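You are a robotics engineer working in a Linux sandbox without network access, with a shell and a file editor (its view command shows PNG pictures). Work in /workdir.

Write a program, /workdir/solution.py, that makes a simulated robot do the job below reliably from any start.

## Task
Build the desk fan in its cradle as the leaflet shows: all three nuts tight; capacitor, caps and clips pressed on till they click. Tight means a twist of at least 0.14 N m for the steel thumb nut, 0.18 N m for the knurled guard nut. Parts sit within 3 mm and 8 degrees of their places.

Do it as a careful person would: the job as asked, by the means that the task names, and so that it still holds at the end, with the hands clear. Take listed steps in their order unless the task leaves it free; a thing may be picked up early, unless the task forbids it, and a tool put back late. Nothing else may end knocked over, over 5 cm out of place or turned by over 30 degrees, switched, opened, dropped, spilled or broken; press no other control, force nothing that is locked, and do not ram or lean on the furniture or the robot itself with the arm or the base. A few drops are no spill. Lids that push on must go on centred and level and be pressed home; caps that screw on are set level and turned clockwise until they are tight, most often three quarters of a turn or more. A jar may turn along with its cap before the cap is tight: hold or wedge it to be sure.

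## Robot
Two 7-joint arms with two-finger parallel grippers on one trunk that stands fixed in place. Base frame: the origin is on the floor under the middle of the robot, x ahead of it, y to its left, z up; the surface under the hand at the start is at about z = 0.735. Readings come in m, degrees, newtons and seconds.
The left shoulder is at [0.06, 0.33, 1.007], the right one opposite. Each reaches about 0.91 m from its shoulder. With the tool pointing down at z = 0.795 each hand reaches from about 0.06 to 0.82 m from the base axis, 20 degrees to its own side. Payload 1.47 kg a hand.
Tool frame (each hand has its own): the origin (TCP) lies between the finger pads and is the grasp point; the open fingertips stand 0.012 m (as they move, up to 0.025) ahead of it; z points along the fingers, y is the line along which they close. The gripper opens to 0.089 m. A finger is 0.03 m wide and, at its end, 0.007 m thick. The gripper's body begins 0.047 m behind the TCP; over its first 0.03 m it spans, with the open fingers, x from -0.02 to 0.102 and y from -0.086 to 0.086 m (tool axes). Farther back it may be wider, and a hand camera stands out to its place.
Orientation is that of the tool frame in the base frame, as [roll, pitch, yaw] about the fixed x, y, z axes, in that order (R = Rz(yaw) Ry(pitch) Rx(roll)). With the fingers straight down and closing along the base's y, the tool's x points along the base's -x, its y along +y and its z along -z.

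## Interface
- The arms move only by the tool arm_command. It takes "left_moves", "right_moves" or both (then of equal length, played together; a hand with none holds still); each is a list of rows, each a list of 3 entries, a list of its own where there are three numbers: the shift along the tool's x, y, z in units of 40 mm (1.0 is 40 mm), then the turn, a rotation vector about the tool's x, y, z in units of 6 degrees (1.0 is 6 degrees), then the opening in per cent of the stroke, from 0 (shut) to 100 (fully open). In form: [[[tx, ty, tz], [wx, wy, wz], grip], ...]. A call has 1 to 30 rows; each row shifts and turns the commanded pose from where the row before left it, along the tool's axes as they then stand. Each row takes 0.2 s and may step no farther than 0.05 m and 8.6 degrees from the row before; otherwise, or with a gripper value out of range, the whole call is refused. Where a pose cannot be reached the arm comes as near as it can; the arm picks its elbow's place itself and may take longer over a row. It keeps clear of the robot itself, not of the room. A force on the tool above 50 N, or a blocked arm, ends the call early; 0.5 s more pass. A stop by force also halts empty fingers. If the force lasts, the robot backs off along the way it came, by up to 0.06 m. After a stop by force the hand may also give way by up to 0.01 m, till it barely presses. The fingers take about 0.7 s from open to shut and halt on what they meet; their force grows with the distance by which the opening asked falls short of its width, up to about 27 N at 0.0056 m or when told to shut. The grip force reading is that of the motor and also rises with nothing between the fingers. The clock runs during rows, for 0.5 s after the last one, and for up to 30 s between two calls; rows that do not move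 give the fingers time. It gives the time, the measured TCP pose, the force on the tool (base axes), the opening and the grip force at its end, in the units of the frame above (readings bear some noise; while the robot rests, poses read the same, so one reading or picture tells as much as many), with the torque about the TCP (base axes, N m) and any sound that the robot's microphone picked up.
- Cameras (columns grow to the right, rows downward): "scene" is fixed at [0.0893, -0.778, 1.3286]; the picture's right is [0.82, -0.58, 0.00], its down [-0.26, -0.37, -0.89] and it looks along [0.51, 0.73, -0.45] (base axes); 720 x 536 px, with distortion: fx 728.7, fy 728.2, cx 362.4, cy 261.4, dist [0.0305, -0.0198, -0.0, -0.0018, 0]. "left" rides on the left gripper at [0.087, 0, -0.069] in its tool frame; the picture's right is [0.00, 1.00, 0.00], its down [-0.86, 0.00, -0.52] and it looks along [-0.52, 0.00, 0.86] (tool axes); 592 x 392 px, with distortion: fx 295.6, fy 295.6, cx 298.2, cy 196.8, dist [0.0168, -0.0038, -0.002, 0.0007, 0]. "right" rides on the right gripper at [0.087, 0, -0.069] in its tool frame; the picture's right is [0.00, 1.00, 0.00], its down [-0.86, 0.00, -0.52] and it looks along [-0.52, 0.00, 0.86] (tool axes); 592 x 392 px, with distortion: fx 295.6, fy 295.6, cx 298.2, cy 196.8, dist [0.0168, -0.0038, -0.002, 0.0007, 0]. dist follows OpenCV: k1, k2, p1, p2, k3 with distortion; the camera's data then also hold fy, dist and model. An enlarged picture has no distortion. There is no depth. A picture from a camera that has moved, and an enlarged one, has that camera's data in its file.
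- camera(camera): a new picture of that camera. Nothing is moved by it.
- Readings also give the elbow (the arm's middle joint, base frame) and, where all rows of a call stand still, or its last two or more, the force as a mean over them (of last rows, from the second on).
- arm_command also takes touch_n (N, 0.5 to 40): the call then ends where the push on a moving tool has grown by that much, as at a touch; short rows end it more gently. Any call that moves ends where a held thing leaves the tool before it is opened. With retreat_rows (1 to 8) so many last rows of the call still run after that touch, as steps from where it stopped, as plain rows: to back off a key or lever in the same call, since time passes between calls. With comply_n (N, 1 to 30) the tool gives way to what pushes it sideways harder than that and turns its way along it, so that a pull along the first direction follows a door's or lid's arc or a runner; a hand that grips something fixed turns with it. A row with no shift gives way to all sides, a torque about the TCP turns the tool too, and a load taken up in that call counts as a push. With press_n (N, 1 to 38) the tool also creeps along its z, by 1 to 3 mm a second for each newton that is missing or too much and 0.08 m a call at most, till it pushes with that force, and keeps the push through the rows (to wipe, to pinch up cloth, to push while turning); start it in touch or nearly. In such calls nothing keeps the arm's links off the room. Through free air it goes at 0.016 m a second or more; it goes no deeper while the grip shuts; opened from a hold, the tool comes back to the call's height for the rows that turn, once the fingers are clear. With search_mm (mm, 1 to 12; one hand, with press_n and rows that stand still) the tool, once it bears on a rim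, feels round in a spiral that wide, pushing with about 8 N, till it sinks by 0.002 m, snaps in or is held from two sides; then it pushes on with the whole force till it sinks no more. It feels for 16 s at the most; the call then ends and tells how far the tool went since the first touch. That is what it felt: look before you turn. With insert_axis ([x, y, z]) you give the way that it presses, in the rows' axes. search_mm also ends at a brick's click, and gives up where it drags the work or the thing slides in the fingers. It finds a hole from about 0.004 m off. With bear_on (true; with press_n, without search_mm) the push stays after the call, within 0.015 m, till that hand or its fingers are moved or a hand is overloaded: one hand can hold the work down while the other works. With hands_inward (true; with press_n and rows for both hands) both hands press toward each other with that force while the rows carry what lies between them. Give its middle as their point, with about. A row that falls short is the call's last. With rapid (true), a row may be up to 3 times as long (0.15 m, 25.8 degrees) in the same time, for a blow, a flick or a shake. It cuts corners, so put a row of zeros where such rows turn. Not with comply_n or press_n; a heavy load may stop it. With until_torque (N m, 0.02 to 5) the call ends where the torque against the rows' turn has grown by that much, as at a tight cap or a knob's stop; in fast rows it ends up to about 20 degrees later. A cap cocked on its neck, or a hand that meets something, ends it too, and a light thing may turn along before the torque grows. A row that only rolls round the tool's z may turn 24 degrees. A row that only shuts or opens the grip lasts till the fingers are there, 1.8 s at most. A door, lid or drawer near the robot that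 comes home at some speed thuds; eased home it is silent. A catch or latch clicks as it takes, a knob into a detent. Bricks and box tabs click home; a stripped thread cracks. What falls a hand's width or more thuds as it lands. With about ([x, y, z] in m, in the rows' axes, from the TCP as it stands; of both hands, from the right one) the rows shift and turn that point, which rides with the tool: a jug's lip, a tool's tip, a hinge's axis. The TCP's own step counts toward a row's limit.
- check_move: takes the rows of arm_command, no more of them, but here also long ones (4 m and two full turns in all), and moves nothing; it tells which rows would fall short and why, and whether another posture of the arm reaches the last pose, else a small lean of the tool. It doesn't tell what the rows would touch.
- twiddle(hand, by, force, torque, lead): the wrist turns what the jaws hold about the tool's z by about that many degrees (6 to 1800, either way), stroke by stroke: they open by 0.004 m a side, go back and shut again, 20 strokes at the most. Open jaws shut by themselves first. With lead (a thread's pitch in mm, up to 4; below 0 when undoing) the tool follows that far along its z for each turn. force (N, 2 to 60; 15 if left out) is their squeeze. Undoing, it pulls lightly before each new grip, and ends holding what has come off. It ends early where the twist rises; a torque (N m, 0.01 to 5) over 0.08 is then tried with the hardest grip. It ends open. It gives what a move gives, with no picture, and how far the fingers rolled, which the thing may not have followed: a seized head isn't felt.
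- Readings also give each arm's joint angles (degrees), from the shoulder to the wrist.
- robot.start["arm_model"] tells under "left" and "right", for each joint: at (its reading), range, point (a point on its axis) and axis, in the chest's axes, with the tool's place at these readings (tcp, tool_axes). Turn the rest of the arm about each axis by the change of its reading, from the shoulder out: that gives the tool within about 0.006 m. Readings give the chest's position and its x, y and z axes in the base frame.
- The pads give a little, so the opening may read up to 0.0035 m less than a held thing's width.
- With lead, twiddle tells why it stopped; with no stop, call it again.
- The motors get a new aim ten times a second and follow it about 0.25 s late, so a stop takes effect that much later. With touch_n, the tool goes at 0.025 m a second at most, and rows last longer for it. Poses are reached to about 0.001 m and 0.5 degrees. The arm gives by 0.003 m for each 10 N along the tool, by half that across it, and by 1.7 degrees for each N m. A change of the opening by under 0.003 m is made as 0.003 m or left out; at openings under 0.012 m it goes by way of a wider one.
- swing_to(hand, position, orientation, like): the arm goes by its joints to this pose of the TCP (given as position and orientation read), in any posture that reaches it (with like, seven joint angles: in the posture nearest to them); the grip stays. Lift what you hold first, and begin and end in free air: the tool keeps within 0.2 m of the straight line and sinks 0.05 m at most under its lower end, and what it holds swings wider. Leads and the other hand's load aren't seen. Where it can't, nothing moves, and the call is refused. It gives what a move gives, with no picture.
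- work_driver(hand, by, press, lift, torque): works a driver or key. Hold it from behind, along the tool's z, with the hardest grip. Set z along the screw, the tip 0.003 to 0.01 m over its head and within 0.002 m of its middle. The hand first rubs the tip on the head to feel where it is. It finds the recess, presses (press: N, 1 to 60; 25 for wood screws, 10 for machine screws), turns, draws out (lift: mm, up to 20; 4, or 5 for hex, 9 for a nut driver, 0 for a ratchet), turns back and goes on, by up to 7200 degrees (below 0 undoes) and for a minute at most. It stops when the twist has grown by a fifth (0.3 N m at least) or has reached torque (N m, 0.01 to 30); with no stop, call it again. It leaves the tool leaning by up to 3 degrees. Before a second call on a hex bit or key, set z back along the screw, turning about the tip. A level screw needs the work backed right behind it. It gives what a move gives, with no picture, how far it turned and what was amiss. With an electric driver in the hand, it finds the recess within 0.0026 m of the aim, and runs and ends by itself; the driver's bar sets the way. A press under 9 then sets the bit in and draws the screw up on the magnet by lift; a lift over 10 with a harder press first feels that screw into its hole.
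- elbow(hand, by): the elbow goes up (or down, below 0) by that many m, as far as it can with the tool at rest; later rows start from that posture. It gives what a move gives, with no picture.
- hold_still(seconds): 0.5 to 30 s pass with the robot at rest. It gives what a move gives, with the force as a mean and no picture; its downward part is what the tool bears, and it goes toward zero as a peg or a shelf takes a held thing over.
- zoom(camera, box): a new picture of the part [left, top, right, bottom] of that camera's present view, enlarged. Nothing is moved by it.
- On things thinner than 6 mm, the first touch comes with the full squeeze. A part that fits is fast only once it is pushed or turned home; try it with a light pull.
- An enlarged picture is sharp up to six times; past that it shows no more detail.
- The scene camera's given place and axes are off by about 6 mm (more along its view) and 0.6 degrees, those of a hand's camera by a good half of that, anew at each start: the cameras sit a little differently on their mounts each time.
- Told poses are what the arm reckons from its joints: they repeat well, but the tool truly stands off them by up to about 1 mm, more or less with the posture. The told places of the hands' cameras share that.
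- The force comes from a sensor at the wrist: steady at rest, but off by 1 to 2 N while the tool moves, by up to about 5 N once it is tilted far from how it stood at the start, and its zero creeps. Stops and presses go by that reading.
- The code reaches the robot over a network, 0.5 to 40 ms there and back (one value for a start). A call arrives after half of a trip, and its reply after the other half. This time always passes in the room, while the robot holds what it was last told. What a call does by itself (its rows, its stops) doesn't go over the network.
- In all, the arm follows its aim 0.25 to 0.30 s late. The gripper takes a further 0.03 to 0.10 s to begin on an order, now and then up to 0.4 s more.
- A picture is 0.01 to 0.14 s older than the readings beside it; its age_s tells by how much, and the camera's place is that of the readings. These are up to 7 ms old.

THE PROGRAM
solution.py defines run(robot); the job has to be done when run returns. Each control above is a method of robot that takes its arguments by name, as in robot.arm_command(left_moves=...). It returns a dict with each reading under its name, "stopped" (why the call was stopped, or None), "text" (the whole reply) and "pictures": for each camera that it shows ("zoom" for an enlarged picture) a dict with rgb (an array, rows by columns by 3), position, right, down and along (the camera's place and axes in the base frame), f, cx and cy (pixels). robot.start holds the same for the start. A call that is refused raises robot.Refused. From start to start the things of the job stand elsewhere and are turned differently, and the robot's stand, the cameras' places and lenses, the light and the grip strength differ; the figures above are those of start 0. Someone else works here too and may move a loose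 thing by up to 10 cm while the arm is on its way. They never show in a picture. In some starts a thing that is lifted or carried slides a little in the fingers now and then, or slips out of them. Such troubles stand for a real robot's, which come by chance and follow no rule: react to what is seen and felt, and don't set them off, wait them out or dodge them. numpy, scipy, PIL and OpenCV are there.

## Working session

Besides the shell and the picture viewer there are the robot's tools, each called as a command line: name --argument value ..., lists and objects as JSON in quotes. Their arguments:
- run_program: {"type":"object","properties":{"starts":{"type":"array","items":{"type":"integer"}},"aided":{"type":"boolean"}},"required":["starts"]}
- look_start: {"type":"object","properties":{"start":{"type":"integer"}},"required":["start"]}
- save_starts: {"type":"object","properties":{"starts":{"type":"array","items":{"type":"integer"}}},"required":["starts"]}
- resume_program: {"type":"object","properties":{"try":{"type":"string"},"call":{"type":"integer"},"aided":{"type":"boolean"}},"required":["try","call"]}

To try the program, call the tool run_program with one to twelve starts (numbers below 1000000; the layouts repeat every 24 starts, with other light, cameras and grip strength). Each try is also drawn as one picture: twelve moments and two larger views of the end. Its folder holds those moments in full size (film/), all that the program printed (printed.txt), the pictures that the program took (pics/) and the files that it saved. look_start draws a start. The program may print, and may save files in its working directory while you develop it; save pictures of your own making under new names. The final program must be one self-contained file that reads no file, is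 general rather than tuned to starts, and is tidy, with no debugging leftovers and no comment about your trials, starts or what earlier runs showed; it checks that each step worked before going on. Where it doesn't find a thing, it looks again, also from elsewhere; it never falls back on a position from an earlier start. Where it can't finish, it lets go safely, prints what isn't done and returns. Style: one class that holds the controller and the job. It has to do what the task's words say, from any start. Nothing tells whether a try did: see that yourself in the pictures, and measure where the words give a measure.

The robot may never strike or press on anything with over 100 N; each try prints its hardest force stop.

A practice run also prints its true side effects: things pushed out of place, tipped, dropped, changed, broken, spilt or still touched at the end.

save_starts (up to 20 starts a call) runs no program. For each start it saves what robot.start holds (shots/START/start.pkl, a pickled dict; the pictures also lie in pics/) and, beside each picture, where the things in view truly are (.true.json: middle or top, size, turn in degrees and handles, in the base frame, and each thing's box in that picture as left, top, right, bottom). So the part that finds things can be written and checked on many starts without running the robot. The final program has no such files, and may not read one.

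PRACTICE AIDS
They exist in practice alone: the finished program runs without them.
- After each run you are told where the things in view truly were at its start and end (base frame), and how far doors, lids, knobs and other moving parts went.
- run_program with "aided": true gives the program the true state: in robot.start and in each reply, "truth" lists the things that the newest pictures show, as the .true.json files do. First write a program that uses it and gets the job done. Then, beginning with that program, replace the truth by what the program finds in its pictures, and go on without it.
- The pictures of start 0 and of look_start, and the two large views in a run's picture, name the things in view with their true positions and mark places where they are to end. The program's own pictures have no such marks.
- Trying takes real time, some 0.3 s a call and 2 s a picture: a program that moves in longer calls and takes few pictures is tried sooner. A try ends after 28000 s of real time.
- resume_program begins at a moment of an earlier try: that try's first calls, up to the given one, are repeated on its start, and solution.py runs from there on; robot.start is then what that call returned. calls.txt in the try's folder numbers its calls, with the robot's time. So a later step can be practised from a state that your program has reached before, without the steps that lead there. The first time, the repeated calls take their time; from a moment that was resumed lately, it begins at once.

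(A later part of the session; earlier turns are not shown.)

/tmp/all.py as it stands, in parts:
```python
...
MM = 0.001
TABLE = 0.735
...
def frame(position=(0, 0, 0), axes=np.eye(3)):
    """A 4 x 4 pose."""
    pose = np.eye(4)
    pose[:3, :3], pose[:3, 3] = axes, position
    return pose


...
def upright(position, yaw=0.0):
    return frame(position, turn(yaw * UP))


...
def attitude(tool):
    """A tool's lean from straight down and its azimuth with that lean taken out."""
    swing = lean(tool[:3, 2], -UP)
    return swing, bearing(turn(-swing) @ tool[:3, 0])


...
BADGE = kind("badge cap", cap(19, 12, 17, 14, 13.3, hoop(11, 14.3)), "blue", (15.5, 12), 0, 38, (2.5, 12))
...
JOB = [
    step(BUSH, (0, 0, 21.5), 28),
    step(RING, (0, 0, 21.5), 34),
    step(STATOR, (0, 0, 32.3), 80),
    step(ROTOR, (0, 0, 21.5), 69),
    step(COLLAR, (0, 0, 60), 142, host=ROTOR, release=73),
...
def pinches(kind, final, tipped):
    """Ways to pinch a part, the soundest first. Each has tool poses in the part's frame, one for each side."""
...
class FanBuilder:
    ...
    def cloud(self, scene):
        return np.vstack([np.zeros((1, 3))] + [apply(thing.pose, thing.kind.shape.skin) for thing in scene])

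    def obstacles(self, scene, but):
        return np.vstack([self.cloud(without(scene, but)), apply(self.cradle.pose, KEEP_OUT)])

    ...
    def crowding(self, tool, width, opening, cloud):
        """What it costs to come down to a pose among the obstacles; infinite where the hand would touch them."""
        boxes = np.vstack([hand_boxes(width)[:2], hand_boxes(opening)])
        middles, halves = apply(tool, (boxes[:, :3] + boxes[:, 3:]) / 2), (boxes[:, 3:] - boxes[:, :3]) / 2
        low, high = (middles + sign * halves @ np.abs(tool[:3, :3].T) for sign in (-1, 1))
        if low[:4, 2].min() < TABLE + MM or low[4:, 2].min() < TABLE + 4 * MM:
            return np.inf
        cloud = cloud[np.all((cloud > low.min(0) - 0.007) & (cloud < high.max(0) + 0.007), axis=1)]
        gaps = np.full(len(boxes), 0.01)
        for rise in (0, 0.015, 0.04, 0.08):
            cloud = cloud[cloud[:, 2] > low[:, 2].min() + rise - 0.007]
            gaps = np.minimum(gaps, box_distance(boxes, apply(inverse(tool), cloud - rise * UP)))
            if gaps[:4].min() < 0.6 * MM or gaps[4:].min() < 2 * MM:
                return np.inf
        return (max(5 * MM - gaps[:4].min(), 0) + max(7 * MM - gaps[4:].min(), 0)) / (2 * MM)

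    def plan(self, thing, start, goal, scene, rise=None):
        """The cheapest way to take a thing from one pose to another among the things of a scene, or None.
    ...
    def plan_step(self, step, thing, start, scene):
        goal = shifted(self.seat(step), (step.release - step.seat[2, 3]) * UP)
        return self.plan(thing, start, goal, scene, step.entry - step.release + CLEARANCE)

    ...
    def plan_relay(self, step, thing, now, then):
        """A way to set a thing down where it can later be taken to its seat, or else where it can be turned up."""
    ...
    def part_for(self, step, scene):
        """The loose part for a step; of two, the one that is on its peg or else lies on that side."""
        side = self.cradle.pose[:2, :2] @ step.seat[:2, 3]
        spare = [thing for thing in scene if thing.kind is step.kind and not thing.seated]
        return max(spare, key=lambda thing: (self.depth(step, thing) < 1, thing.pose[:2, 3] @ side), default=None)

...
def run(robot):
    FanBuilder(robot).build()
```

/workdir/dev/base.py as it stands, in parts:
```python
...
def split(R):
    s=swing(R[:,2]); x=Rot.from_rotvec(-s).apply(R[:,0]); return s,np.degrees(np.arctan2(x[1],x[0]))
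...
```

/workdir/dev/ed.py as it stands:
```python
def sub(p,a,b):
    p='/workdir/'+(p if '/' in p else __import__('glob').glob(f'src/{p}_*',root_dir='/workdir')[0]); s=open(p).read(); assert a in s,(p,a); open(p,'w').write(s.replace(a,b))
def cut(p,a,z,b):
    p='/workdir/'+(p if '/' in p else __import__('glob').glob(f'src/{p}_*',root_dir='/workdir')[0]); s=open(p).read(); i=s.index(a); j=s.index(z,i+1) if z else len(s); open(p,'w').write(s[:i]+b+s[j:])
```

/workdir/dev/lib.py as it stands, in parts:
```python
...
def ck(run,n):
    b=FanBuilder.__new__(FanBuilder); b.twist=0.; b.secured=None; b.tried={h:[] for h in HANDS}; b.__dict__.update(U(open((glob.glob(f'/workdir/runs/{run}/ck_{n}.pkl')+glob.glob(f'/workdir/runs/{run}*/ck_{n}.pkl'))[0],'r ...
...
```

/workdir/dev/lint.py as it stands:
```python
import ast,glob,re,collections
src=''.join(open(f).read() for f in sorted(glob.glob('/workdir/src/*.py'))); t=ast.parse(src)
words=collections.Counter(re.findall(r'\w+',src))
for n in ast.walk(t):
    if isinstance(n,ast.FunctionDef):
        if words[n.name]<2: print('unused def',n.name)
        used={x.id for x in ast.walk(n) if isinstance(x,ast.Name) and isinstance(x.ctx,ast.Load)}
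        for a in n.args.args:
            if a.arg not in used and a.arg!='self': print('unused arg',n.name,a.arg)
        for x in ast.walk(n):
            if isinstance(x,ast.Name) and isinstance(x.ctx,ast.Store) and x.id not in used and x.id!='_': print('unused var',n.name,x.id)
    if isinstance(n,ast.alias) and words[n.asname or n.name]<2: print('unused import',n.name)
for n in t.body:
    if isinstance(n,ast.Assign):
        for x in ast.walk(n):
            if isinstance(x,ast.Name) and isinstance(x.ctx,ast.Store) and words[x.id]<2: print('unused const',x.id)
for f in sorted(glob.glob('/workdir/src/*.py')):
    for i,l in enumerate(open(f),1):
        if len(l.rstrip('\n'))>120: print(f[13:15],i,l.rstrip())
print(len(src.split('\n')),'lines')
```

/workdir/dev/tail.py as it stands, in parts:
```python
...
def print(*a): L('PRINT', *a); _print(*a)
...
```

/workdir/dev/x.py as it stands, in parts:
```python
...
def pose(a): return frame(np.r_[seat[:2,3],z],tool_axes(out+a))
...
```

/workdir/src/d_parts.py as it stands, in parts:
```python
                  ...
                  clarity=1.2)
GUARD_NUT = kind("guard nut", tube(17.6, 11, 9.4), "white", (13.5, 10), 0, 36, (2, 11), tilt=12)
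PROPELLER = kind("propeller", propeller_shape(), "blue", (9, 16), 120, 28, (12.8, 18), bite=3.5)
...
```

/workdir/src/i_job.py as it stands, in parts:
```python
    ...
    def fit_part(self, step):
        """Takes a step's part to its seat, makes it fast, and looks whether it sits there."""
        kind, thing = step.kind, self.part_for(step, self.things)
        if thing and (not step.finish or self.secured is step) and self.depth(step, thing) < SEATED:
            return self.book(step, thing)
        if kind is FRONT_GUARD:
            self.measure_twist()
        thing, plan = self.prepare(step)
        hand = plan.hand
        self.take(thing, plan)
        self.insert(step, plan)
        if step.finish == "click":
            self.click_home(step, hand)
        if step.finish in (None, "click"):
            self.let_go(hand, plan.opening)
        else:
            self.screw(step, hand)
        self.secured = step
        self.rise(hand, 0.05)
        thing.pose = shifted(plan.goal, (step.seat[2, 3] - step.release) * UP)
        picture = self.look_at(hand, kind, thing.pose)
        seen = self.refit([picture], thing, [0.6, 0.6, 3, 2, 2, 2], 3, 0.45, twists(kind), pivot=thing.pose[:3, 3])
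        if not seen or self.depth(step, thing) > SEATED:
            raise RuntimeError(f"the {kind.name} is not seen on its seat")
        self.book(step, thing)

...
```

```bash
cd /workdir; ls runs/026_start41 | grep -v "^f[0-9]" | head -50; grep -n "STEP 12" -A45 runs/026_start41/log.txt | cut -c1-200; grep -H "calibrate" runs/02[5-7]*/log.txt | grep -v fit | cut -c1-170
```

```text
calls.txt
ck_0.pkl
ck_1.pkl
ck_10.pkl
ck_11.pkl
ck_12.pkl
ck_13.pkl
ck_14.pkl
ck_15.pkl
ck_16.pkl
ck_17.pkl
ck_18.pkl
ck_19.pkl
ck_2.pkl
ck_3.pkl
ck_4.pkl
ck_5.pkl
ck_6.pkl
ck_7.pkl
ck_8.pkl
ck_9.pkl
film
film.png
log.txt
pics
printed.txt
solution.py
survey1.pkl
460:STEP 12 guard nut clock 827.00 real 1119
461- take guard nut [660.  -74.2 739.4] ('right', 4.2, 12, 0, 2.0, 'open', 46, 'az', -45, 120)
462-    #421 arm_c l 30  t 834.20 [ 399.1  519.1 1060.4] F [-0.4, -0.2, 0.8] T -0.01 az 0 j3 -43 w 88.80 0.00  
463-    #422 arm_c l 2  t 835.20 [ 399.3  518.6 1060.3] F [-0.4, -0.3, 0.7] T 0.00 az 0 j3 -43 w 88.80 0.00  
464-    #423 swing l 0  t 837.10 [ 399.9  519.8 1059.5] F [-0.3, 0.2, 0.5] T -0.01 az 0 j3 0 w 88.80 0.00  
465-    #424 arm_c r 30  t 843.90 [664.6 -78.5 827.4] F [0.7, 0.2, 0.5] T 0.01 az -45 j3 20 w 66.80 0.10  
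466-    #425 arm_c r 2  t 844.90 [664.6 -78.  819.2] F [0.7, 0.3, 0.1] T 0.02 az -45 j3 20 w 66.80 0.10  
467-  fit97 take guard nut sup 0.48 col 0.82 d [-0.5  1.1  0.4] [ 0.  0. -0.] at [-116.7  -69.7    0.5] slant 0.00
468-    #427 arm_c r 4  t 846.40 [663.4 -76.6 781.7] F [0.7, 0.7, 0.4] T 0.02 az -45 j3 20 w 45.60 0.10  
469-    #428 arm_c r 4 {'touch_n': 6} t 847.80 [662.9 -77.1 762.9] F [0.8, 0.3, 0.2] T 0.02 az -45 j3 19 w 45.60 0.10  
470-  fit98 take guard nut sup 0.52 col 1.00 d [0.3 0.1 0.5] [ 0.  0. -0.] at [-116.6  -70.     0.9] slant 0.00
471-    #430 arm_c r 1  t 849.10 [663.  -77.4 763.1] F [0.7, 0.3, 0.1] T 0.01 az -45 j3 19 w 35.60 27.10  
472-    #431 arm_c r 4  t 850.50 [662.8 -77.3 783.3] F [0.9, 0.5, -0.3] T 0.02 az -45 j3 19 w 35.60 26.70  
473-  fit99 weigh_up guard nut sup 0.54 col 1.00 d [ 0.1  0.4 -0.3] [-0.  -0.8 -0. ] at [-116.8  -69.5   21.3] slant 0.76
474-    #433 arm_c r 30  t 857.20 [590.2  42.2 925.3] F [0.4, 1.4, -0.7] T -0.03 az 114 j3 42 w 35.60 27.10  
475-    #434 arm_c r 3  t 858.40 [587.4  46.6 920.3] F [0.2, 1.1, -0.4] T -0.02 az 120 j3 42 w 35.60 26.70  
476-  fit100 weigh_up guard nut sup 0.44 col 0.59 d [ 0.1  0.1 -0.1] [ 0.1 -0.  -0. ] at [ -0.3  -0.4 158.8] slant 0.02
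477-  fit101 sight cradle sup 0.41 col 0.00 d [ 0.2 -0.4  0.1] [-0.  0.  0.] at [-0.4 -0.2  0.1] slant 0.00
478-    #437 arm_c r 1  t 859.40 [587.6  46.1 916.2] F [0.7, 1.1, -0.5] T -0.03 az 120 j3 42 w 35.60 27.30  
479-    #438 arm_c r 4 {'touch_n': 5} t 860.80 [587.9  46.5 910.2] F [0.3, 1.2, -0.4] T -0.02 az 120 j3 42 w 35.60 26.80  
480-    #439 arm_c r 12 {'touch_n': 6} t 863.90 [587.6  46.  868. ] F [0.5, 1.1, 0.2] T -0.03 az 120 j3 40 w 35.60 26.80 stopped in row 12 (right hand): TOUCH 
481-  insert 23s height 105.25
482-    #440 arm_c r 7  t 866.10 [589.9  43.4 861.6] F [0.2, 0.6, -0.2] T 0.00 az 90 j3 40 w 40.50 0.00  
483-    #441 arm_c r 5  t 868.40 [588.7  42.9 861.1] F [0.8, 0.5, 0.0] T 0.00 az 155 j3 51 w 34.90 27.10  
484-    #442 arm_c r 6 {'until_torque': 0.11} t 870.10 [590.5  42.8 860.4] F [6.4, 4.4, 0.0] T 0.02 az 25 j3 29 w 34.90 26.90  
485-    #443 arm_c r 8  t 873.50 [588.5  42.8 860.4] F [-0.1, 0.6, -0.2] T 0.02 az 155 j3 50 w 35.60 26.90  
486-    #444 arm_c r 6 {'until_torque': 0.11} t 875.30 [590.5  42.9 859.6] F [5.1, 3.5, 0.0] T 0.03 az 25 j3 28 w 35.60 26.90  
487-    #445 arm_c r 8  t 879.30 [589.2  42.6 860.6] F [0.5, -0.1, 0.1] T -0.02 az 156 j3 49 w 36.00 26.70  
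488-    #446 arm_c r 6 {'until_torque': 0.11} t 881.10 [590.1  42.6 859.8] F [3.6, 0.9, -0.1] T 0.02 az 25 j3 27 w 36.00 26.40  
489-    #447 arm_c r 8  t 884.10 [589.   42.7 860.5] F [0.0, 0.2, -0.1] T 0.02 az 155 j3 49 w 34.90 27.00  
490-    #448 arm_c r 6 {'until_torque': 0.11} t 885.90 [590.1  42.7 859.7] F [3.1, 1.0, -0.3] T 0.02 az 25 j3 27 w 34.90 27.30  
491-    #449 arm_c r 8  t 888.90 [589.4  42.7 861.1] F [0.3, -0.9, 0.4] T 0.02 az 155 j3 48 w 35.60 27.00  
492-    #450 arm_c r 6 {'until_torque': 0.11} t 890.70 [589.7  42.6 860.4] F [3.3, -0.8, 0.0] T 0.03 az 25 j3 26 w 35.60 26.80  
493-    #451 arm_c r 8  t 893.70 [588.9  42.8 860.8] F [-0.4, -0.7, -0.1] T 0.01 az 156 j3 50 w 35.60 26.90  
494-    #452 arm_c r 6 {'until_torque': 0.11} t 895.50 [590.4  42.9 860.1] F [3.8, 1.9, -0.1] T 0.03 az 25 j3 27 w 35.60 26.90  
495-    #453 arm_c r 8  t 898.50 [589.5  42.5 861.1] F [2.2, 1.2, 0.6] T 0.01 az 155 j3 49 w 34.90 27.20  
496-    #454 arm_c r 6 {'until_torque': 0.11} t 900.40 [589.9  42.6 860.2] F [4.6, 0.7, 0.1] T 0.02 az 25 j3 26 w 34.90 27.10  
497-    #455 arm_c r 8  t 903.40 [588.5  43.2 861.2] F [-1.5, -0.4, 0.1] T 0.03 az 156 j3 48 w 36.00 26.60  
498-    #456 arm_c r 6 {'until_torque': 0.11} t 905.20 [590.8  42.9 860.3] F [5.4, 2.7, 0.0] T 0.03 az 25 j3 28 w 36.00 26.90  
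499-    #457 arm_c r 8  t 908.70 [588.9  42.9 861. ] F [0.8, 0.2, 0.5] T 0.02 az 155 j3 49 w 35.60 26.10  
500-    #458 arm_c r 6 {'until_torque': 0.11} t 909.90 [589.4  42.6 860.7] F [1.0, 0.4, 0.1] T -0.08 az 112 j3 41 w 35.60 26.30 stopped in row 4 (right hand): the torque grew by the amount asked 
501-    #459 arm_c r 4  t 912.20 [589.2  42.6 861.1] F [-2.5, -2.6, 3.0] T 0.02 az 155 j3 47 w 35.60 26.70  
502-    #460 arm_c r 26 {'until_torque': 0.252} t 913.50 [589.1  42.7 861. ] F [0.3, 0.9, -0.1] T -0.32 az 146 j3 46 w 34.90 26.70 stopped in row 4 (right hand): the torque grew by the amount asked 
503-    #461 arm_c r 4  t 915.10 [589.7  42.9 861.3] F [0.7, 0.7, 0.2] T -0.01 az 90 j3 36 w 41.20 0.00  
504-    #462 arm_c r 5  t 916.80 [589.1  43.2 911. ] F [0.6, 0.4, 0.0] T 0.00 az 90 j3 36 w 41.20 0.10  
505-  fit102 fit_part guard nut sup 0.39 col 0.95 d [0.1 0.  3.1] [-0.3  0.1 -0. ] at [  0.   -0.1 101.6] slant 0.35
runs/025_start26/log.txt:  calibrate 31s left [639.2  44.1 734. ] 90.08 [ 0.5 -2.5 -3.1] [0.31, 0.04, -0.19]
runs/025_start26/log.txt:  calibrate 14s right [640.9  44.  736.7] 89.93 [-0.4 -2.5  0.9] [-0.09, 0.51, 0.0]
runs/025_start30/log.txt:  calibrate 31s left [640.2  44.3 734.4] 90.00 [-2.8 -1.7 -1.1] [-0.14, 0.28, 0.29]
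runs/025_start30/log.txt:  calibrate 17s right [640.1  43.9 736.7] 89.90 [1.4 2.2 5. ] [-0.04, -0.04, -0.02]
runs/025_start33/log.txt:  calibrate 30s left [589.3  41.5 734.4] 89.98 [-0.8 -1.5  0.2] [-0.27, 0.2, -0.14]
runs/025_start33/log.txt:  calibrate 20s right [589.3  43.5 734.6] 90.01 [ 2.3 -0.8  1.7] [0.14, 0.15, 0.22]
runs/025_start37/log.txt:  calibrate 26s left [589.4 -56.1 733.9] 89.92 [-3.7  2.3 -5. ] [-0.02, -0.12, -0.08]
runs/025_start37/log.txt:  calibrate 31s right [590.8 -57.5 734. ] 90.16 [0.  0.1 0.2] [-0.12, 0.21, -0.16]
runs/026_start38/log.txt:  calibrate 36s left [588.7  -7.7 733.2] 89.74 [ 0.6 -1.1  6.3] [0.06, 0.01, -0.04]
runs/026_start38/log.txt:  calibrate 33s right [590.2  -6.4 735. ] 90.14 [-0.   0.  -1.7] [-0.39, -0.0, -0.15]
runs/026_start39/log.txt:  calibrate 38s left [640.   93.9 733.4] 89.98 [-4.3 -1.9 -6.3] [0.2, 0.13, -0.06]
runs/026_start39/log.txt:  calibrate 18s right [640.9  94.7 736.4] 90.03 [-2.  -0.3  6.1] [0.16, 0.05, 0.01]
runs/026_start41/log.txt:  calibrate 31s left [589.4  43.9 733.8] 90.01 [-0.9  2.2 -1.2] [0.1, -0.04, 0.09]
runs/026_start41/log.txt:  calibrate 28s right [590.2  43.3 733.9] 90.17 [-2.4 -0.1  7.1] [-0.01, 0.12, -0.09]
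runs/026_start42/log.txt:  calibrate 38s left [589.6  -6.8 734.2] 89.99 [ 0.1 -0.3 -2.7] [0.11, -0.03, 0.14]
runs/026_start42/log.txt:  calibrate 43s right [589.8  -5.7 734.4] 90.14 [ 2.7 -0.2  3.8] [-0.11, 0.06, 0.13]
runs/027_start28/log.txt:  calibrate 50s left [590.7  42.6 734. ] 89.99 [-0.1  3.7 -0.3] [-0.2, 0.15, 0.26]
runs/027_start28/log.txt:  calibrate 39s right [590.5  42.8 734.6] 90.07 [1.3 1.2 2.8] [-0.23, 0.01, -0.06]
runs/027_start29/log.txt:  calibrate 45s left [590.5 -58.2 733.6] 89.96 [ 0.1 -5.5  1.7] [-0.19, -0.51, 0.2]
runs/027_start29/log.txt:  calibrate 54s right [589.3 -57.  732.9] 90.18 [ 0.7 -1.3  3.3] [-0.1, -0.32, 0.32]
runs/027_start31/log.txt:  calibrate 25s left [ 640.5 -106.2  735.6] 89.95 [-1.8 -1.5 -0.5] [0.31, 0.14, -0.02]
runs/027_start31/log.txt:  calibrate 49s right [ 639.7 -106.7  734.1] 90.22 [1.1 0.8 4.3] [0.07, 0.3, -0.14]
runs/027_start43/log.txt:  calibrate 42s left [589.5 -58.2 733.3] 89.74 [-0.7 -1.6 -7.2] [0.02, -0.16, 0.28]
runs/027_start43/log.txt:  calibrate 54s right [589.3 -55.8 734.3] 89.98 [-0.  -2.8  3.2] [-0.22, 0.07, -0.1]
runs/027_start44/log.txt:  calibrate 50s left [588.9 143.6 735.5] 90.15 [-1.  -3.  -1.6] [-0.03, 0.47, 0.11]
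runs/027_start44/log.txt:  calibrate 27s right [590.9 142.2 734.8] 89.56 [0.2 0.3 1.3] [0.03, 0.48, -0.03]
runs/027_start45/log.txt:  calibrate 41s left [638.7  -7.2 733.4] 89.99 [-2.1  0.7  1.8] [0.17, 0.13, 0.25]
runs/027_start45/log.txt:  calibrate 37s right [638.6  -6.2 735.4] 90.29 [ 3.1  4.2 -9.6] [-0.07, -0.16, -0.32]
runs/027_start46/log.txt:  calibrate 55s left [589.4  41.9 733.9] 90.12 [-2.2  0.7  0.3] [-0.14, -0.47, 0.33]
runs/027_start46/log.txt:  calibrate 49s right [589.1  43.1 734.4] 90.06 [ 0.6  0.9 -4.3] [-0.0, 0.29, 0.02]
runs/027_start54/log.txt:  calibrate 45s left [640.7  44.8 734.7] 90.05 [ 1.2 -2.4  4.3] [-0.52, 0.31, 0.08]
runs/027_start54/log.txt:  calibrate 26s right [641.   43.7 740.1] 89.98 [2.8 4.1 5.1] [-0.12, -0.1, -0.0]
```

```bash
cd /workdir; sed -i 's/(13.5, 10), 0, 36, (2, 11), tilt=12)/(13.5, 10), 0, 36, (2, 11), tilt=12, clarity=0.9)/; s/tube(17.6, 11, 9.4)/tube(17.7, 11, 9.4)/' src/d_parts.py; sed -i 's/3, 0.45, twists(kind)/3, 0.46, twists(kind)/' src/i_job.py; python3 dev/lint.py; dev/mk
```

```text
unused def run
unused def __init__
1845 lines
```

run_program --starts '[48,49,56,58]'

```text
start 48: the program ran to its end; ended at 1286 s after 694 calls; force stops 0; side effects: none; picture: runs/028_start48/film.png
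truly, at the start (base frame, m): bronze bush middle [0.345, 0.213, 0.741], turned 150.0 degrees; oil wick ring middle [0.541, -0.021, 0.739], turned 175.0 degrees; motor stator middle [0.409, -0.156, 0.753], turned 39.0 degrees; motor rotor middle [0.702, 0.096, 0.795], turned -148.0 degrees; thrust collar middle [0.762, 0.054, 0.74], turned 48.0 degrees; spacer sleeve middle [0.52, 0.049, 0.741], turned -14.0 degrees; spacer sleeve middle [0.558, -0.291, 0.741], turned 50.0 degrees; motor end bell middle [0.644, -0.093, 0.754], turned 175.0 degrees; rear fan guard middle [0.76, 0.298, 0.757], turned -90.0 degrees; fan propeller middle [0.585, 0.335, 0.744], turned -90.0 degrees; front fan guard middle [0.75, -0.229, 0.754], turned 0.0 degrees; steel thumb nut middle [0.605, 0.149, 0.741], turned -62.0 degrees; steel thumb nut middle [0.784, 0.004, 0.741], turned 4.0 degrees; motor capacitor middle [0.709, 0.004, 0.743], turned -63.0 degrees; knurled guard nut middle [0.547, 0.234, 0.74], turned -88.0 degrees; spinner cap middle [0.52, 0.131, 0.742], turned -53.0 degrees
truly, at the end (base frame, m): bronze bush middle [0.64, 0.043, 0.762], turned 154.0 degrees; oil wick ring middle [0.64, 0.043, 0.76], turned 83.0 degrees; motor stator middle [0.641, 0.043, 0.785], turned 90.0 degrees; spacer sleeve middle [0.64, 0.091, 0.801], turned -56.0 degrees; spacer sleeve middle [0.64, -0.004, 0.801], turned 110.0 degrees; motor end bell middle [0.64, 0.042, 0.826], turned -90.0 degrees; rear fan guard middle [0.641, 0.042, 0.853], turned -90.0 degrees; fan propeller middle [0.64, 0.033, 0.857], turned -89.0 degrees; front fan guard middle [0.641, 0.041, 0.88], turned 90.0 degrees; steel thumb nut middle [0.64, 0.091, 0.818], turned -132.0 degrees; steel thumb nut middle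 [0.64, -0.005, 0.818], turned -18.0 degrees; motor capacitor middle [0.59, 0.043, 0.763], turned -90.0 degrees; knurled guard nut middle [0.64, 0.042, 0.839], turned -116.0 degrees; spinner cap middle [0.64, 0.043, 0.874], turned 157.0 degrees; rim clip middle [0.642, 0.138, 0.872], turned 175.0 degrees; rim clip middle [0.64, -0.054, 0.872], turned -172.0 degrees
Setback: the capacitor is not where it was.
The fan is built.

start 49: the program ran to its end; ended at 1360 s after 732 calls; force stops 0; side effects: none; picture: runs/028_start49/film.png
truly, at the start (base frame, m): bronze bush middle [0.375, 0.213, 0.741], turned 148.0 degrees; oil wick ring middle [0.581, 0.149, 0.739], turned 138.0 degrees; motor stator middle [0.491, -0.073, 0.753], turned 168.0 degrees; motor rotor middle [0.703, 0.094, 0.795], turned -63.0 degrees; thrust collar middle [0.382, 0.07, 0.74], turned -2.0 degrees; spacer sleeve middle [0.513, 0.117, 0.741], turned -130.0 degrees; spacer sleeve middle [0.497, -0.356, 0.741], turned 162.0 degrees; motor end bell middle [0.438, -0.207, 0.754], turned -47.0 degrees; rear fan guard middle [0.694, 0.306, 0.757], turned -93.0 degrees; fan propeller middle [0.488, 0.301, 0.744], turned 76.0 degrees; front fan guard middle [0.674, -0.242, 0.754], turned 4.0 degrees; steel thumb nut middle [0.486, 0.048, 0.741], turned 168.0 degrees; steel thumb nut middle [0.499, -0.303, 0.741], turned 68.0 degrees; motor capacitor middle [0.663, -0.081, 0.743], turned -114.0 degrees; knurled guard nut middle [0.502, 0.168, 0.74], turned 128.0 degrees; spinner cap middle [0.714, 0.157, 0.742], turned 117.0 degrees
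truly, at the end (base frame, m): bronze bush middle [0.59, 0.043, 0.762], turned 132.0 degrees; oil wick ring middle [0.59, 0.043, 0.76], turned 150.0 degrees; motor stator middle [0.591, 0.043, 0.785], turned 90.0 degrees; motor rotor middle [0.589, 0.043, 0.817], turned -78.0 degrees; thrust collar middle [0.589, 0.043, 0.8], turned 4.0 degrees; spacer sleeve middle [0.59, 0.091, 0.801], turned -161.0 degrees; motor end bell middle [0.59, 0.043, 0.826], turned -90.0 degrees; rear fan guard middle [0.59, 0.043, 0.853], turned -90.0 degrees; fan propeller middle [0.598, 0.048, 0.857], turned 30.0 degrees; front fan guard middle [0.591, 0.043, 0.88], turned 90.0 degrees; steel thumb nut middle [0.59, 0.091, 0.818], turned 110.0 degrees; motor capacitor middle [0.54, 0.043, 0.763], turned -90.0 degrees; knurled guard nut middle [0.59, 0.043, 0.839], turned 5.0 degrees; spinner cap middle [0.589, 0.043, 0.874], turned 117.0 degrees; rim clip middle [0.591, 0.139, 0.872], turned -113.0 degrees; rim clip middle [0.59, -0.053, 0.872], turned -164.0 degrees
Setback: the capacitor has slipped out of the fingers.
Setback: the propeller has slipped out of the fingers.
The fan is built.

start 56: the program ran to its end; ended at 1210 s after 670 calls; force stops 0; side effects: none; picture: runs/028_start56/film.png
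truly, at the start (base frame, m): bronze bush middle [0.734, -0.103, 0.741], turned -2.0 degrees; oil wick ring middle [0.759, 0.026, 0.739], turned 91.0 degrees; motor stator middle [0.466, -0.136, 0.753], turned 102.0 degrees; motor rotor middle [0.836, -0.024, 0.795], turned 15.0 degrees; thrust collar middle [0.375, -0.105, 0.74], turned -126.0 degrees; spacer sleeve middle [0.615, 0.059, 0.741], turned -59.0 degrees; spacer sleeve middle [0.787, -0.019, 0.741], turned 42.0 degrees; motor end bell middle [0.652, -0.218, 0.754], turned 4.0 degrees; rear fan guard middle [0.735, 0.321, 0.757], turned 82.0 degrees; fan propeller middle [0.496, 0.306, 0.744], turned 118.0 degrees; front fan guard middle [0.851, -0.249, 0.754], turned 9.0 degrees; steel thumb nut middle [0.542, -0.181, 0.741], turned -111.0 degrees; steel thumb nut middle [0.526, -0.282, 0.741], turned -81.0 degrees; motor capacitor middle [0.546, 0.048, 0.743], turned -162.0 degrees; knurled guard nut middle [0.639, 0.139, 0.74], turned -118.0 degrees; spinner cap middle [0.531, 0.128, 0.742], turned 24.0 degrees
truly, at the end (base frame, m): bronze bush middle [0.69, 0.043, 0.762], turned 43.0 degrees; oil wick ring middle [0.69, 0.043, 0.76], turned 45.0 degrees; motor stator middle [0.69, 0.043, 0.785], turned 90.0 degrees; motor rotor middle [0.69, 0.043, 0.817], turned 42.0 degrees; thrust collar middle [0.69, 0.043, 0.8], turned -120.0 degrees; spacer sleeve middle [0.69, 0.091, 0.801], turned 157.0 degrees; spacer sleeve middle [0.69, -0.005, 0.801], turned 43.0 degrees; motor end bell middle [0.69, 0.043, 0.826], turned 90.0 degrees; rear fan guard middle [0.69, 0.042, 0.853], turned 90.0 degrees; fan propeller middle [0.681, 0.048, 0.857], turned 150.0 degrees; front fan guard middle [0.691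, 0.042, 0.88], turned 90.0 degrees; steel thumb nut middle [0.69, 0.091, 0.818], turned -155.0 degrees; steel thumb nut middle [0.69, -0.005, 0.818], turned -47.0 degrees; motor capacitor middle [0.64, 0.043, 0.763], turned 90.0 degrees; knurled guard nut middle [0.69, 0.043, 0.839], turned -84.0 degrees; spinner cap middle [0.69, 0.043, 0.874], turned -22.0 degrees
Setback: the guard nut has slipped out of the fingers.
The fan is built.

start 58: the program ran to its end; ended at 1308 s after 694 calls; force stops 0; side effects: none; picture: runs/028_start58/film.png
truly, at the start (base frame, m): bronze bush middle [0.429, -0.201, 0.741], turned 100.0 degrees; oil wick ring middle [0.546, -0.046, 0.739], turned -104.0 degrees; motor stator middle [0.575, -0.172, 0.753], turned 0.0 degrees; motor rotor middle [0.488, 0.033, 0.752], turned 89.0 degrees; thrust collar middle [0.473, -0.024, 0.74], turned 172.0 degrees; spacer sleeve middle [0.405, 0.113, 0.741], turned -98.0 degrees; spacer sleeve middle [0.609, -0.115, 0.741], turned 28.0 degrees; motor end bell middle [0.589, -0.281, 0.754], turned 2.0 degrees; rear fan guard middle [0.714, 0.245, 0.757], turned -89.0 degrees; fan propeller middle [0.547, 0.29, 0.744], turned 90.0 degrees; front fan guard middle [0.778, -0.302, 0.754], turned 5.0 degrees; steel thumb nut middle [0.558, -0.411, 0.741], turned 74.0 degrees; steel thumb nut middle [0.415, -0.243, 0.741], turned 134.0 degrees; motor capacitor middle [0.594, 0.098, 0.743], turned 41.0 degrees; knurled guard nut middle [0.709, 0.013, 0.74], turned -33.0 degrees; spinner cap middle [0.795, 0.035, 0.742], turned 63.0 degrees
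truly, at the end (base frame, m): bronze bush middle [0.64, -0.007, 0.762], turned 116.0 degrees; oil wick ring middle [0.641, -0.006, 0.76], turned -73.0 degrees; motor stator middle [0.64, -0.007, 0.785], turned 90.0 degrees; motor rotor middle [0.64, -0.008, 0.817], turned -64.0 degrees; thrust collar middle [0.64, -0.008, 0.8], turned 179.0 degrees; spacer sleeve middle [0.64, 0.041, 0.801], turned -144.0 degrees; spacer sleeve middle [0.641, -0.055, 0.801], turned 74.0 degrees; motor end bell middle [0.64, -0.007, 0.826], turned 91.0 degrees; rear fan guard middle [0.64, -0.008, 0.853], turned -90.0 degrees; fan propeller middle [0.649, -0.003, 0.857], turned 29.0 degrees; front fan guard middle [0.64, -0.008, 0.88], turned 89.0 degrees; motor capacitor middle [0.59, -0.007, 0.763], turned 90.0 degrees; knurled guard nut middle [0.64, -0.007, 0.839], turned -76.0 degrees; spinner cap middle [0.64, -0.008, 0.874], turned 93.0 degrees; rim clip middle [0.64, -0.104, 0.872], turned 163.0 degrees; rim clip middle [0.641, 0.088, 0.872], turned -53.0 degrees
Setback: the capacitor did not stay as it was set down.
Setback: the right hand did not get where it was sent.
Setback: the right hand did not get where it was sent.
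Setback: the right hand did not get where it was sent.
Setback: the right hand did not get where it was sent.
Setback: the right hand did not get where it was sent.
Setback: the right hand did not get where it was sent.
Setback: the right hand did not get where it was sent.
Setback: the right hand did not get where it was sent.
Stopped: the badge cap could not be fitted. Not fitted: badge cap
```

```bash
cd /workdir; grep -n "STEP 18" -A48 runs/028_start58/log.txt | cut -c1-210; dev/ex 028_start58 | head -20
```

```text
717:STEP 18 badge cap clock 1212.80 real 1604
718- take badge cap [ 680.4 -105.3  742. ] ('right', 7.7, 24, -4, 2.5, 'open', 48, 'az', -60, -75)
719-    #667 arm_c r 2  t 1218.40 [ 635.6 -117.3  970.8] F [-0.9, 0.4, 0.0] T -0.03 az 77 j3 38 w 19.10 0.10  
720-    #668 swing r 0  t 1219.90 [ 635.7 -118.8  971.2] F [-0.6, 0.1, -0.2] T 0.00 az 77 j3 1 w 19.10 0.00  
721-    #669 arm_c r 24  t 1225.50 [ 682.4 -111.7  924.3] F [-1.0, 0.0, -0.3] T -0.06 az -60 j3 -13 w 48.10 0.10  
722-    #670 arm_c r 7 {'touch_n': 10} t 1228.50 [ 683.2 -112.3  878. ] F [0.5, -0.2, 0.1] T -0.07 az -60 j3 -12 w 48.10 0.00 stopped in row 5 (right hand): TOUCH 
723-PRINT Setback: the right hand did not get where it was sent.
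724-    #671 arm_c r 5  t 1230.10 [ 682.  -111.   928.8] F [-0.9, 0.1, -0.1] T -0.05 az -60 j3 -12 w 48.10 0.00  
725- take badge cap [ 680.4 -105.3  742. ] ('right', 11.7, 24, -4, 2.5, 'open', 48, 'az', -60, -75)
726-    #672 arm_c r 7  t 1235.30 [ 682.4 -111.3  923.8] F [-1.0, -0.3, 0.2] T -0.06 az -60 j3 -12 w 48.10 0.10  
727-    #673 arm_c r 7 {'touch_n': 10} t 1238.30 [ 683.4 -111.6  876.9] F [1.0, -0.1, -0.2] T -0.05 az -60 j3 -11 w 48.10 0.00 stopped in row 4 (right hand): TOUCH 
728-PRINT Setback: the right hand did not get where it was sent.
729-    #674 arm_c r 5  t 1239.80 [ 682.1 -111.7  927.2] F [-0.9, 0.3, -0.2] T -0.04 az -60 j3 -11 w 48.10 0.30  
730- take badge cap [ 680.4 -105.3  742. ] ('right', 15.7, 24, -4, 2.5, 'open', 48, 'az', -60, -75)
731-    #675 arm_c r 7  t 1245.50 [ 682.5 -111.   922.9] F [-0.8, -0.3, -0.2] T -0.06 az -60 j3 -11 w 48.10 0.00  
732-    #676 arm_c r 7 {'touch_n': 10} t 1248.60 [ 683.  -111.7  876.3] F [0.7, 0.1, 1.5] T -0.03 az -60 j3 -11 w 48.10 0.10 stopped in row 5 (right hand): TOUCH 
733-PRINT Setback: the right hand did not get where it was sent.
734-    #677 arm_c r 5  t 1250.10 [ 681.7 -111.3  925.4] F [-0.8, 0.1, 0.1] T -0.04 az -60 j3 -10 w 48.10 0.00  
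735- take badge cap [ 680.4 -105.3  742. ] ('right', 19.7, 24, -4, 2.5, 'open', 48, 'az', -60, -75)
736-    #678 arm_c r 7  t 1255.40 [ 682.8 -111.7  922.4] F [-0.7, -0.2, 0.2] T -0.04 az -60 j3 -10 w 48.10 0.20  
737-    #679 arm_c r 7 {'touch_n': 10} t 1258.40 [ 683.8 -112.6  877.1] F [0.8, 0.2, 0.7] T -0.02 az -60 j3 -10 w 48.10 0.10 stopped in row 5 (right hand): TOUCH 
738-PRINT Setback: the right hand did not get where it was sent.
739-    #680 arm_c r 5  t 1259.90 [ 681.9 -111.2  926.2] F [-1.2, 0.2, -0.2] T -0.06 az -60 j3 -10 w 48.10 0.20  
740- take badge cap [ 680.4 -105.3  742. ] ('right', 23.7, 24, -4, 2.5, 'open', 48, 'az', -60, -75)
741-    #681 arm_c r 7  t 1264.70 [ 682.5 -111.3  922.5] F [-0.7, 0.2, 0.0] T -0.03 az -60 j3 -10 w 48.10 0.20  
742-    #682 arm_c r 7 {'touch_n': 10} t 1267.70 [ 683.7 -111.7  876.5] F [0.8, 0.3, 1.3] T -0.03 az -60 j3 -9 w 48.10 0.00 stopped in row 5 (right hand): TOUCH 
743-PRINT Setback: the right hand did not get where it was sent.
744-    #683 arm_c r 5  t 1269.30 [ 682.5 -111.7  926.1] F [-1.0, -0.1, 0.0] T -0.06 az -60 j3 -9 w 48.10 0.00  
745- take badge cap [ 680.4 -105.3  742. ] ('right', 27.7, 24, -4, 2.5, 'open', 48, 'az', -60, -75)
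746-    #684 arm_c r 7  t 1274.80 [ 682.4 -111.5  922.7] F [-0.9, -0.1, -0.1] T -0.05 az -60 j3 -9 w 48.10 0.00  
747-    #685 arm_c r 7 {'touch_n': 10} t 1277.80 [ 683.5 -112.1  876.9] F [0.8, 0.1, 0.7] T -0.05 az -60 j3 -9 w 48.10 0.10 stopped in row 4 (right hand): TOUCH 
748-PRINT Setback: the right hand did not get where it was sent.
749-    #686 arm_c r 5  t 1279.30 [ 682.4 -112.   926.6] F [-0.9, 0.0, -0.1] T -0.04 az -60 j3 -8 w 48.10 0.00  
750- take badge cap [ 680.4 -105.3  742. ] ('right', 31.7, 24, -4, 2.5, 'open', 48, 'az', -60, -75)
751-    #687 arm_c r 7  t 1286.30 [ 683.  -111.2  922.6] F [-0.5, -0.2, 0.1] T -0.03 az -60 j3 -8 w 48.10 0.00  
752-    #688 arm_c r 7 {'touch_n': 10} t 1289.30 [ 683.9 -112.2  876.5] F [0.7, 0.0, 0.5] T -0.04 az -60 j3 -8 w 48.10 0.10 stopped in row 5 (right hand): TOUCH 
753-PRINT Setback: the right hand did not get where it was sent.
754-    #689 arm_c r 5  t 1290.80 [ 682.1 -111.9  926.1] F [-0.8, 0.2, -0.1] T -0.03 az -60 j3 -8 w 48.10 0.10  
755- take badge cap [ 680.4 -105.3  742. ] ('right', 35.7, 24, -4, 2.5, 'open', 48, 'az', -60, -75)
756-    #690 arm_c r 7  t 1296.30 [ 682.2 -111.6  922.6] F [-0.5, 0.1, 0.1] T -0.02 az -60 j3 -8 w 48.10 0.00  
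757-    #691 arm_c r 7 {'touch_n': 10} t 1299.30 [ 683.8 -112.   876.5] F [0.9, -0.1, 1.1] T -0.07 az -60 j3 -8 w 48.10 0.00 stopped in row 5 (right hand): TOUCH 
758-PRINT Setback: the right hand did not get where it was sent.
759-PRINT Stopped: the badge cap could not be fitted. Not fitted: badge cap
760-    #692 arm_c r 5  t 1300.90 [ 682.6 -111.5  926.9] F [-0.9, 0.5, -0.1] T -0.03 az -60 j3 -7 w 48.10 0.10  
761-    #693 arm_c r 28  t 1307.00 [ 399.4 -520.7 1059.1] F [-0.9, 0.5, 0.0] T 0.03 az 0 j3 -24 w 88.70 0.10  
762-    #694 swing r 0  t 1308.40 [ 399.1 -520.8 1059.3] F [-1.1, 0.2, -0.3] T 0.02 az 0 j3 0 w 88.70 0.10  
763-END clock 1308.40 real 1735
== 028_start58
 SLID capacitor True 0.45 [1.6 0.1 -5.7 0.2 -6 0.4] 2s
! capacitor did not stay as it was set down.
 hunt2 capacitor 5 12s 0.52 [-35 249 8] s90
 RETRIEVE capacitor (([-35., 249., 8]), 90, 0.52) TRUE {}
 take badge cap [680.4 -105.3 742 ] (right, 7.7, 24, -4, 2.5
! right hand did not get where it was sent.
 take badge cap [680.4 -105.3 742 ] (right, 11.7, 24, -4, 2.5
! right hand did not get where it was sent.
 take badge cap [680.4 -105.3 742 ] (right, 15.7, 24, -4, 2.5
! right hand did not get where it was sent.
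 take badge cap [680.4 -105.3 742 ] (right, 19.7, 24, -4, 2.5
! right hand did not get where it was sent.
 take badge cap [680.4 -105.3 742 ] (right, 23.7, 24, -4, 2.5
! right hand did not get where it was sent.
 take badge cap [680.4 -105.3 742 ] (right, 27.7, 24, -4, 2.5
! right hand did not get where it was sent.
 take badge cap [680.4 -105.3 742 ] (right, 31.7, 24, -4, 2.5
! right hand did not get where it was sent.
 take badge cap [680.4 -105.3 742 ] (right, 35.7, 24, -4, 2.5
```

```bash
cd /workdir; cat dev/pl.py; cat > /tmp/e.py <<'E'
exec(open('/workdir/dev/ed.py').read())
sub('h','''        for rise in (0, 0.015, 0.04, 0.08):
''','''        for rise in np.arange(0, cloud[:, 2].max(initial=0) - low[:, 2].min() + 0.007, 0.012):
''')
E
python3 /tmp/e.py; cat > /tmp/t1.py <<'E'
exec(open('/workdir/dev/lib.py').read())
b=ck('028_start58/',18); step=JOB[18]; t=b.part_for(step,b.things); t0=time.time()
p=b.plan_step(step,t,t.pose,b.things); print(p and (p.hand,p.cost,p.way.tilt,p.way.offset,attitude(t.pose@p.grip)[1]),time.time()-t0)
p=b.plan_relay(step,t,b.things,b.things); print(p and (p.hand,p.cost,p.way.tilt,p.way.offset),time.time()-t0)
for i in (18,):
  b=ck('028_start58/',i); step=JOB[i]; t=b.part_for(step,b.things); b.things=[x for x in b.things if x.seated or x is t]
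  for y in range(-170,160,20):
    row=''
    for x in range(0,170,20):
        if abs(x)<70+19 and -69<y<84: row+=' '; continue
        t.pose=b.cradle.pose@frame((x*MM,y*MM,0))
        row+='.' if b.plan_step(step,t,t.pose,b.things) else 'r' if b.plan(t,t.pose,upright((0.42,0.1,TABLE)),b.things) else 'X'
    print(f'{y:5d}',row,round(time.time()-t0),flush=True)
E
OMP_NUM_THREADS=1 timeout 570 python3 /tmp/t1.py
```

```text
exec(open('/workdir/dev/lib.py').read())
def dry(b,name):
    t0=time.time(); out=[]
    def take(thing,plan): b.errand=thing; b.working=plan.hand; b.p=plan
    def set_down(hand,goal,opening):
        t=b.errand; out.append(f'<{t.kind.name[:9]} {hand[0]}{b.p.way.tilt} {slant(t.pose):.0f}>{slant(goal):.0f}>'); t.pose=goal
    b.take,b.set_down=take,set_down
    for st in JOB:
        for _ in range(3):
            b.lay_out(); th=b.part_for(st,b.things)
            if th is None: out.append('MISSING '+st.kind.name); b.things.append(Record(kind=st.kind,pose=b.cradle.pose@st.seat,seated=True)); break
            p=b.plan_step(st,th,th.pose,b.things)
            if p: break
            try:
                if not th.ready: out.append('room:'); b.make_room(st,th)
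            except RuntimeError: break
            th.ready=False
        if th is None: continue
        out.append(f'{p.hand[0]}{p.way.tilt}/{p.cost:.0f}' if p else 'FAIL '+st.kind.name); th.pose,th.seated=b.cradle.pose@st.seat,True
        if p: b.working=p.hand
    print(name,f'{time.time()-t0:.0f}s',' '.join(out),flush=True)
for a in sys.argv[1:]:
    if '_' in a: b=ck(a+'/../'+a,0) if 0 else ck(a+'/',0)
    else: b=fake(int(a))
    b.lift=lambda h:None
    for t in b.things: t.ready=False
    dry(b,a)
None 5.735002517700195
None 24.902063369750977
 -170 XX....... 34
 -150 XXrr..... 53
 -130 XXXr..... 93
 -110 XXXr..... 156
  -90 XXXX..... 278
  -70 XXXXX.... 446
  -50      .... 450
  -30      X... 484
  -10      X... 523
   10      X... 560
```

```bash
cd /workdir; python3 - <<'E'
import glob,re
for f in sorted(glob.glob('runs/02[5-8]*/log.txt')):
    step=-1; out=[]; last=''
    for l in open(f):
        if l.startswith('STEP'): step=int(l.split()[1])
        if l.startswith('PRINT Setback'): last=l.split(': ')[1].strip()
        m=re.match(r'  RETRIEVE (.*?) (None|\(array\(\[(.*?)\]\), (\d+))',l)
        if m: out.append(f"{step}:{m[1][-9:]} {'mv' if 'not where' in last else 'slip' if 'slipped' in last else last[-18:]} {m[3] and m[3].replace(' ','').replace('.','')} s{m[4]}")
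    print(f[5:-8],'; '.join(out[:5]))
E
```

```text
025_start26 0:capacitor slip 84,-48,9 s90; 9:thumb nut slip -231,160,5 s180
025_start30 0:uard clip tween the fingers. 36,129,9 s0; 1:wick ring the oil wick ring. -99,-141,3 s0; 1:wick ring the oil wick ring. -99,-141,3 s0; 1:wick ring the oil wick ring. -99,-142,3 s0; 1:wick ring the oil wick ring. -99,-142,3 s0
025_start33 12:guard nut  seen on its seat. -1,1,106 s1
025_start37 16:uard clip  seen on its seat. 95,-1,138 s1; 16:den stand  seen on its seat. -135,-165,9 s0; 16:badge cap  seen on its seat. -50,124,9 s0; 17:uard clip  seen on its seat. -97,-1,138 s1
026_start38 1:wick ring mv 31,200,5 s0
026_start39 0:capacitor mv -148,-38,7 s90
026_start41 
026_start42 0:badge cap tween the fingers. 94,-125,9 s0
027_start28 12:guard nut tween the fingers. -47,182,7 s0
027_start29 16:uard clip s it was set down. 80,141,9 s90
027_start31 0:capacitor tween the fingers. 268,-28,8 s90; 16:uard clip  seen on its seat. 94,19,138 s1; 17:uard clip  seen on its seat. -94,-21,138 s1
027_start43 0:capacitor slip 102,139,9 s90; 8:thumb nut slip -168,50,12 s93
027_start44 0:capacitor tween the fingers. 52,180,9 s90; 2:stator slip -170,86,19 s0
027_start45 1:wick ring tween the fingers. -64,-122,5 s0
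027_start46 4:st collar slip -110,103,6 s0; 13:propeller slip None sNone; 13:propeller ler was not found. None sNone; 13:propeller ler was not found. None sNone; 13:propeller ler was not found. None sNone
027_start54 5:er sleeve the spacer sleeve. 17,-169,8 s1; 8:thumb nut  on the thumb nut. -59,-77,5 s180; 8:thumb nut ake the thumb nut. -146,-215,17 s89; 8:thumb nut ake the thumb nut. -59,-77,6 s180; 8:thumb nut ake the thumb nut. -143,-215,23 s90
028_start48 10:capacitor mv 38,264,9 s90
028_start49 10:capacitor slip -24,124,9 s90; 13:propeller slip 169,57,9 s0
028_start56 12:guard nut slip 94,222,6 s0
028_start58 0:capacitor s it was set down. -35,249,8 s90
```

```bash
cd /workdir; cat > /tmp/t1.py <<'E'
exec(open('/workdir/dev/lib.py').read())
import cProfile,pstats
b=ck('028_start58/',18); step=JOB[18]; t=b.part_for(step,b.things)
cProfile.run('b.plan_relay(step,t,b.things,b.things)','/tmp/prof'); pstats.Stats('/tmp/prof').sort_stats('cumtime').print_stats(12)
print(len(b.obstacles(b.things,t)),len(pinches(BADGE,False,False)))
E
OMP_NUM_THREADS=1 timeout 570 python3 /tmp/t1.py | cut -c1-150 | tail -22
```

```text
         801911 function calls in 28.597 seconds

   Ordered by: cumulative time
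   List reduced from 140 to 12 due to restriction <12>

   ncalls  tottime  percall  cumtime  percall filename:lineno(function)
        1    0.000    0.000   28.597   28.597 {built-in method builtins.exec}
        1    0.000    0.000   28.597   28.597 <string>:1(<module>)
        1    0.000    0.000   28.597   28.597 /tmp/all.py:1465(plan_relay)
        1    0.356    0.356   28.581   28.581 /tmp/all.py:1407(plan)
     8332    0.084    0.000   27.599    0.003 /tmp/all.py:1429(crowd)
     8332    6.079    0.001   27.515    0.003 /tmp/all.py:1391(crowding)
     5117    0.105    0.000   17.216    0.003 /tmp/all.py:276(box_distance)
     5803    2.716    0.000   16.450    0.003 {built-in method builtins.sum}
    20468   10.196    0.000   13.734    0.001 /tmp/all.py:278(<genexpr>)
    15351    0.034    0.000    3.384    0.000 {method 'clip' of 'numpy.ndarray' objects}


35357 343
```

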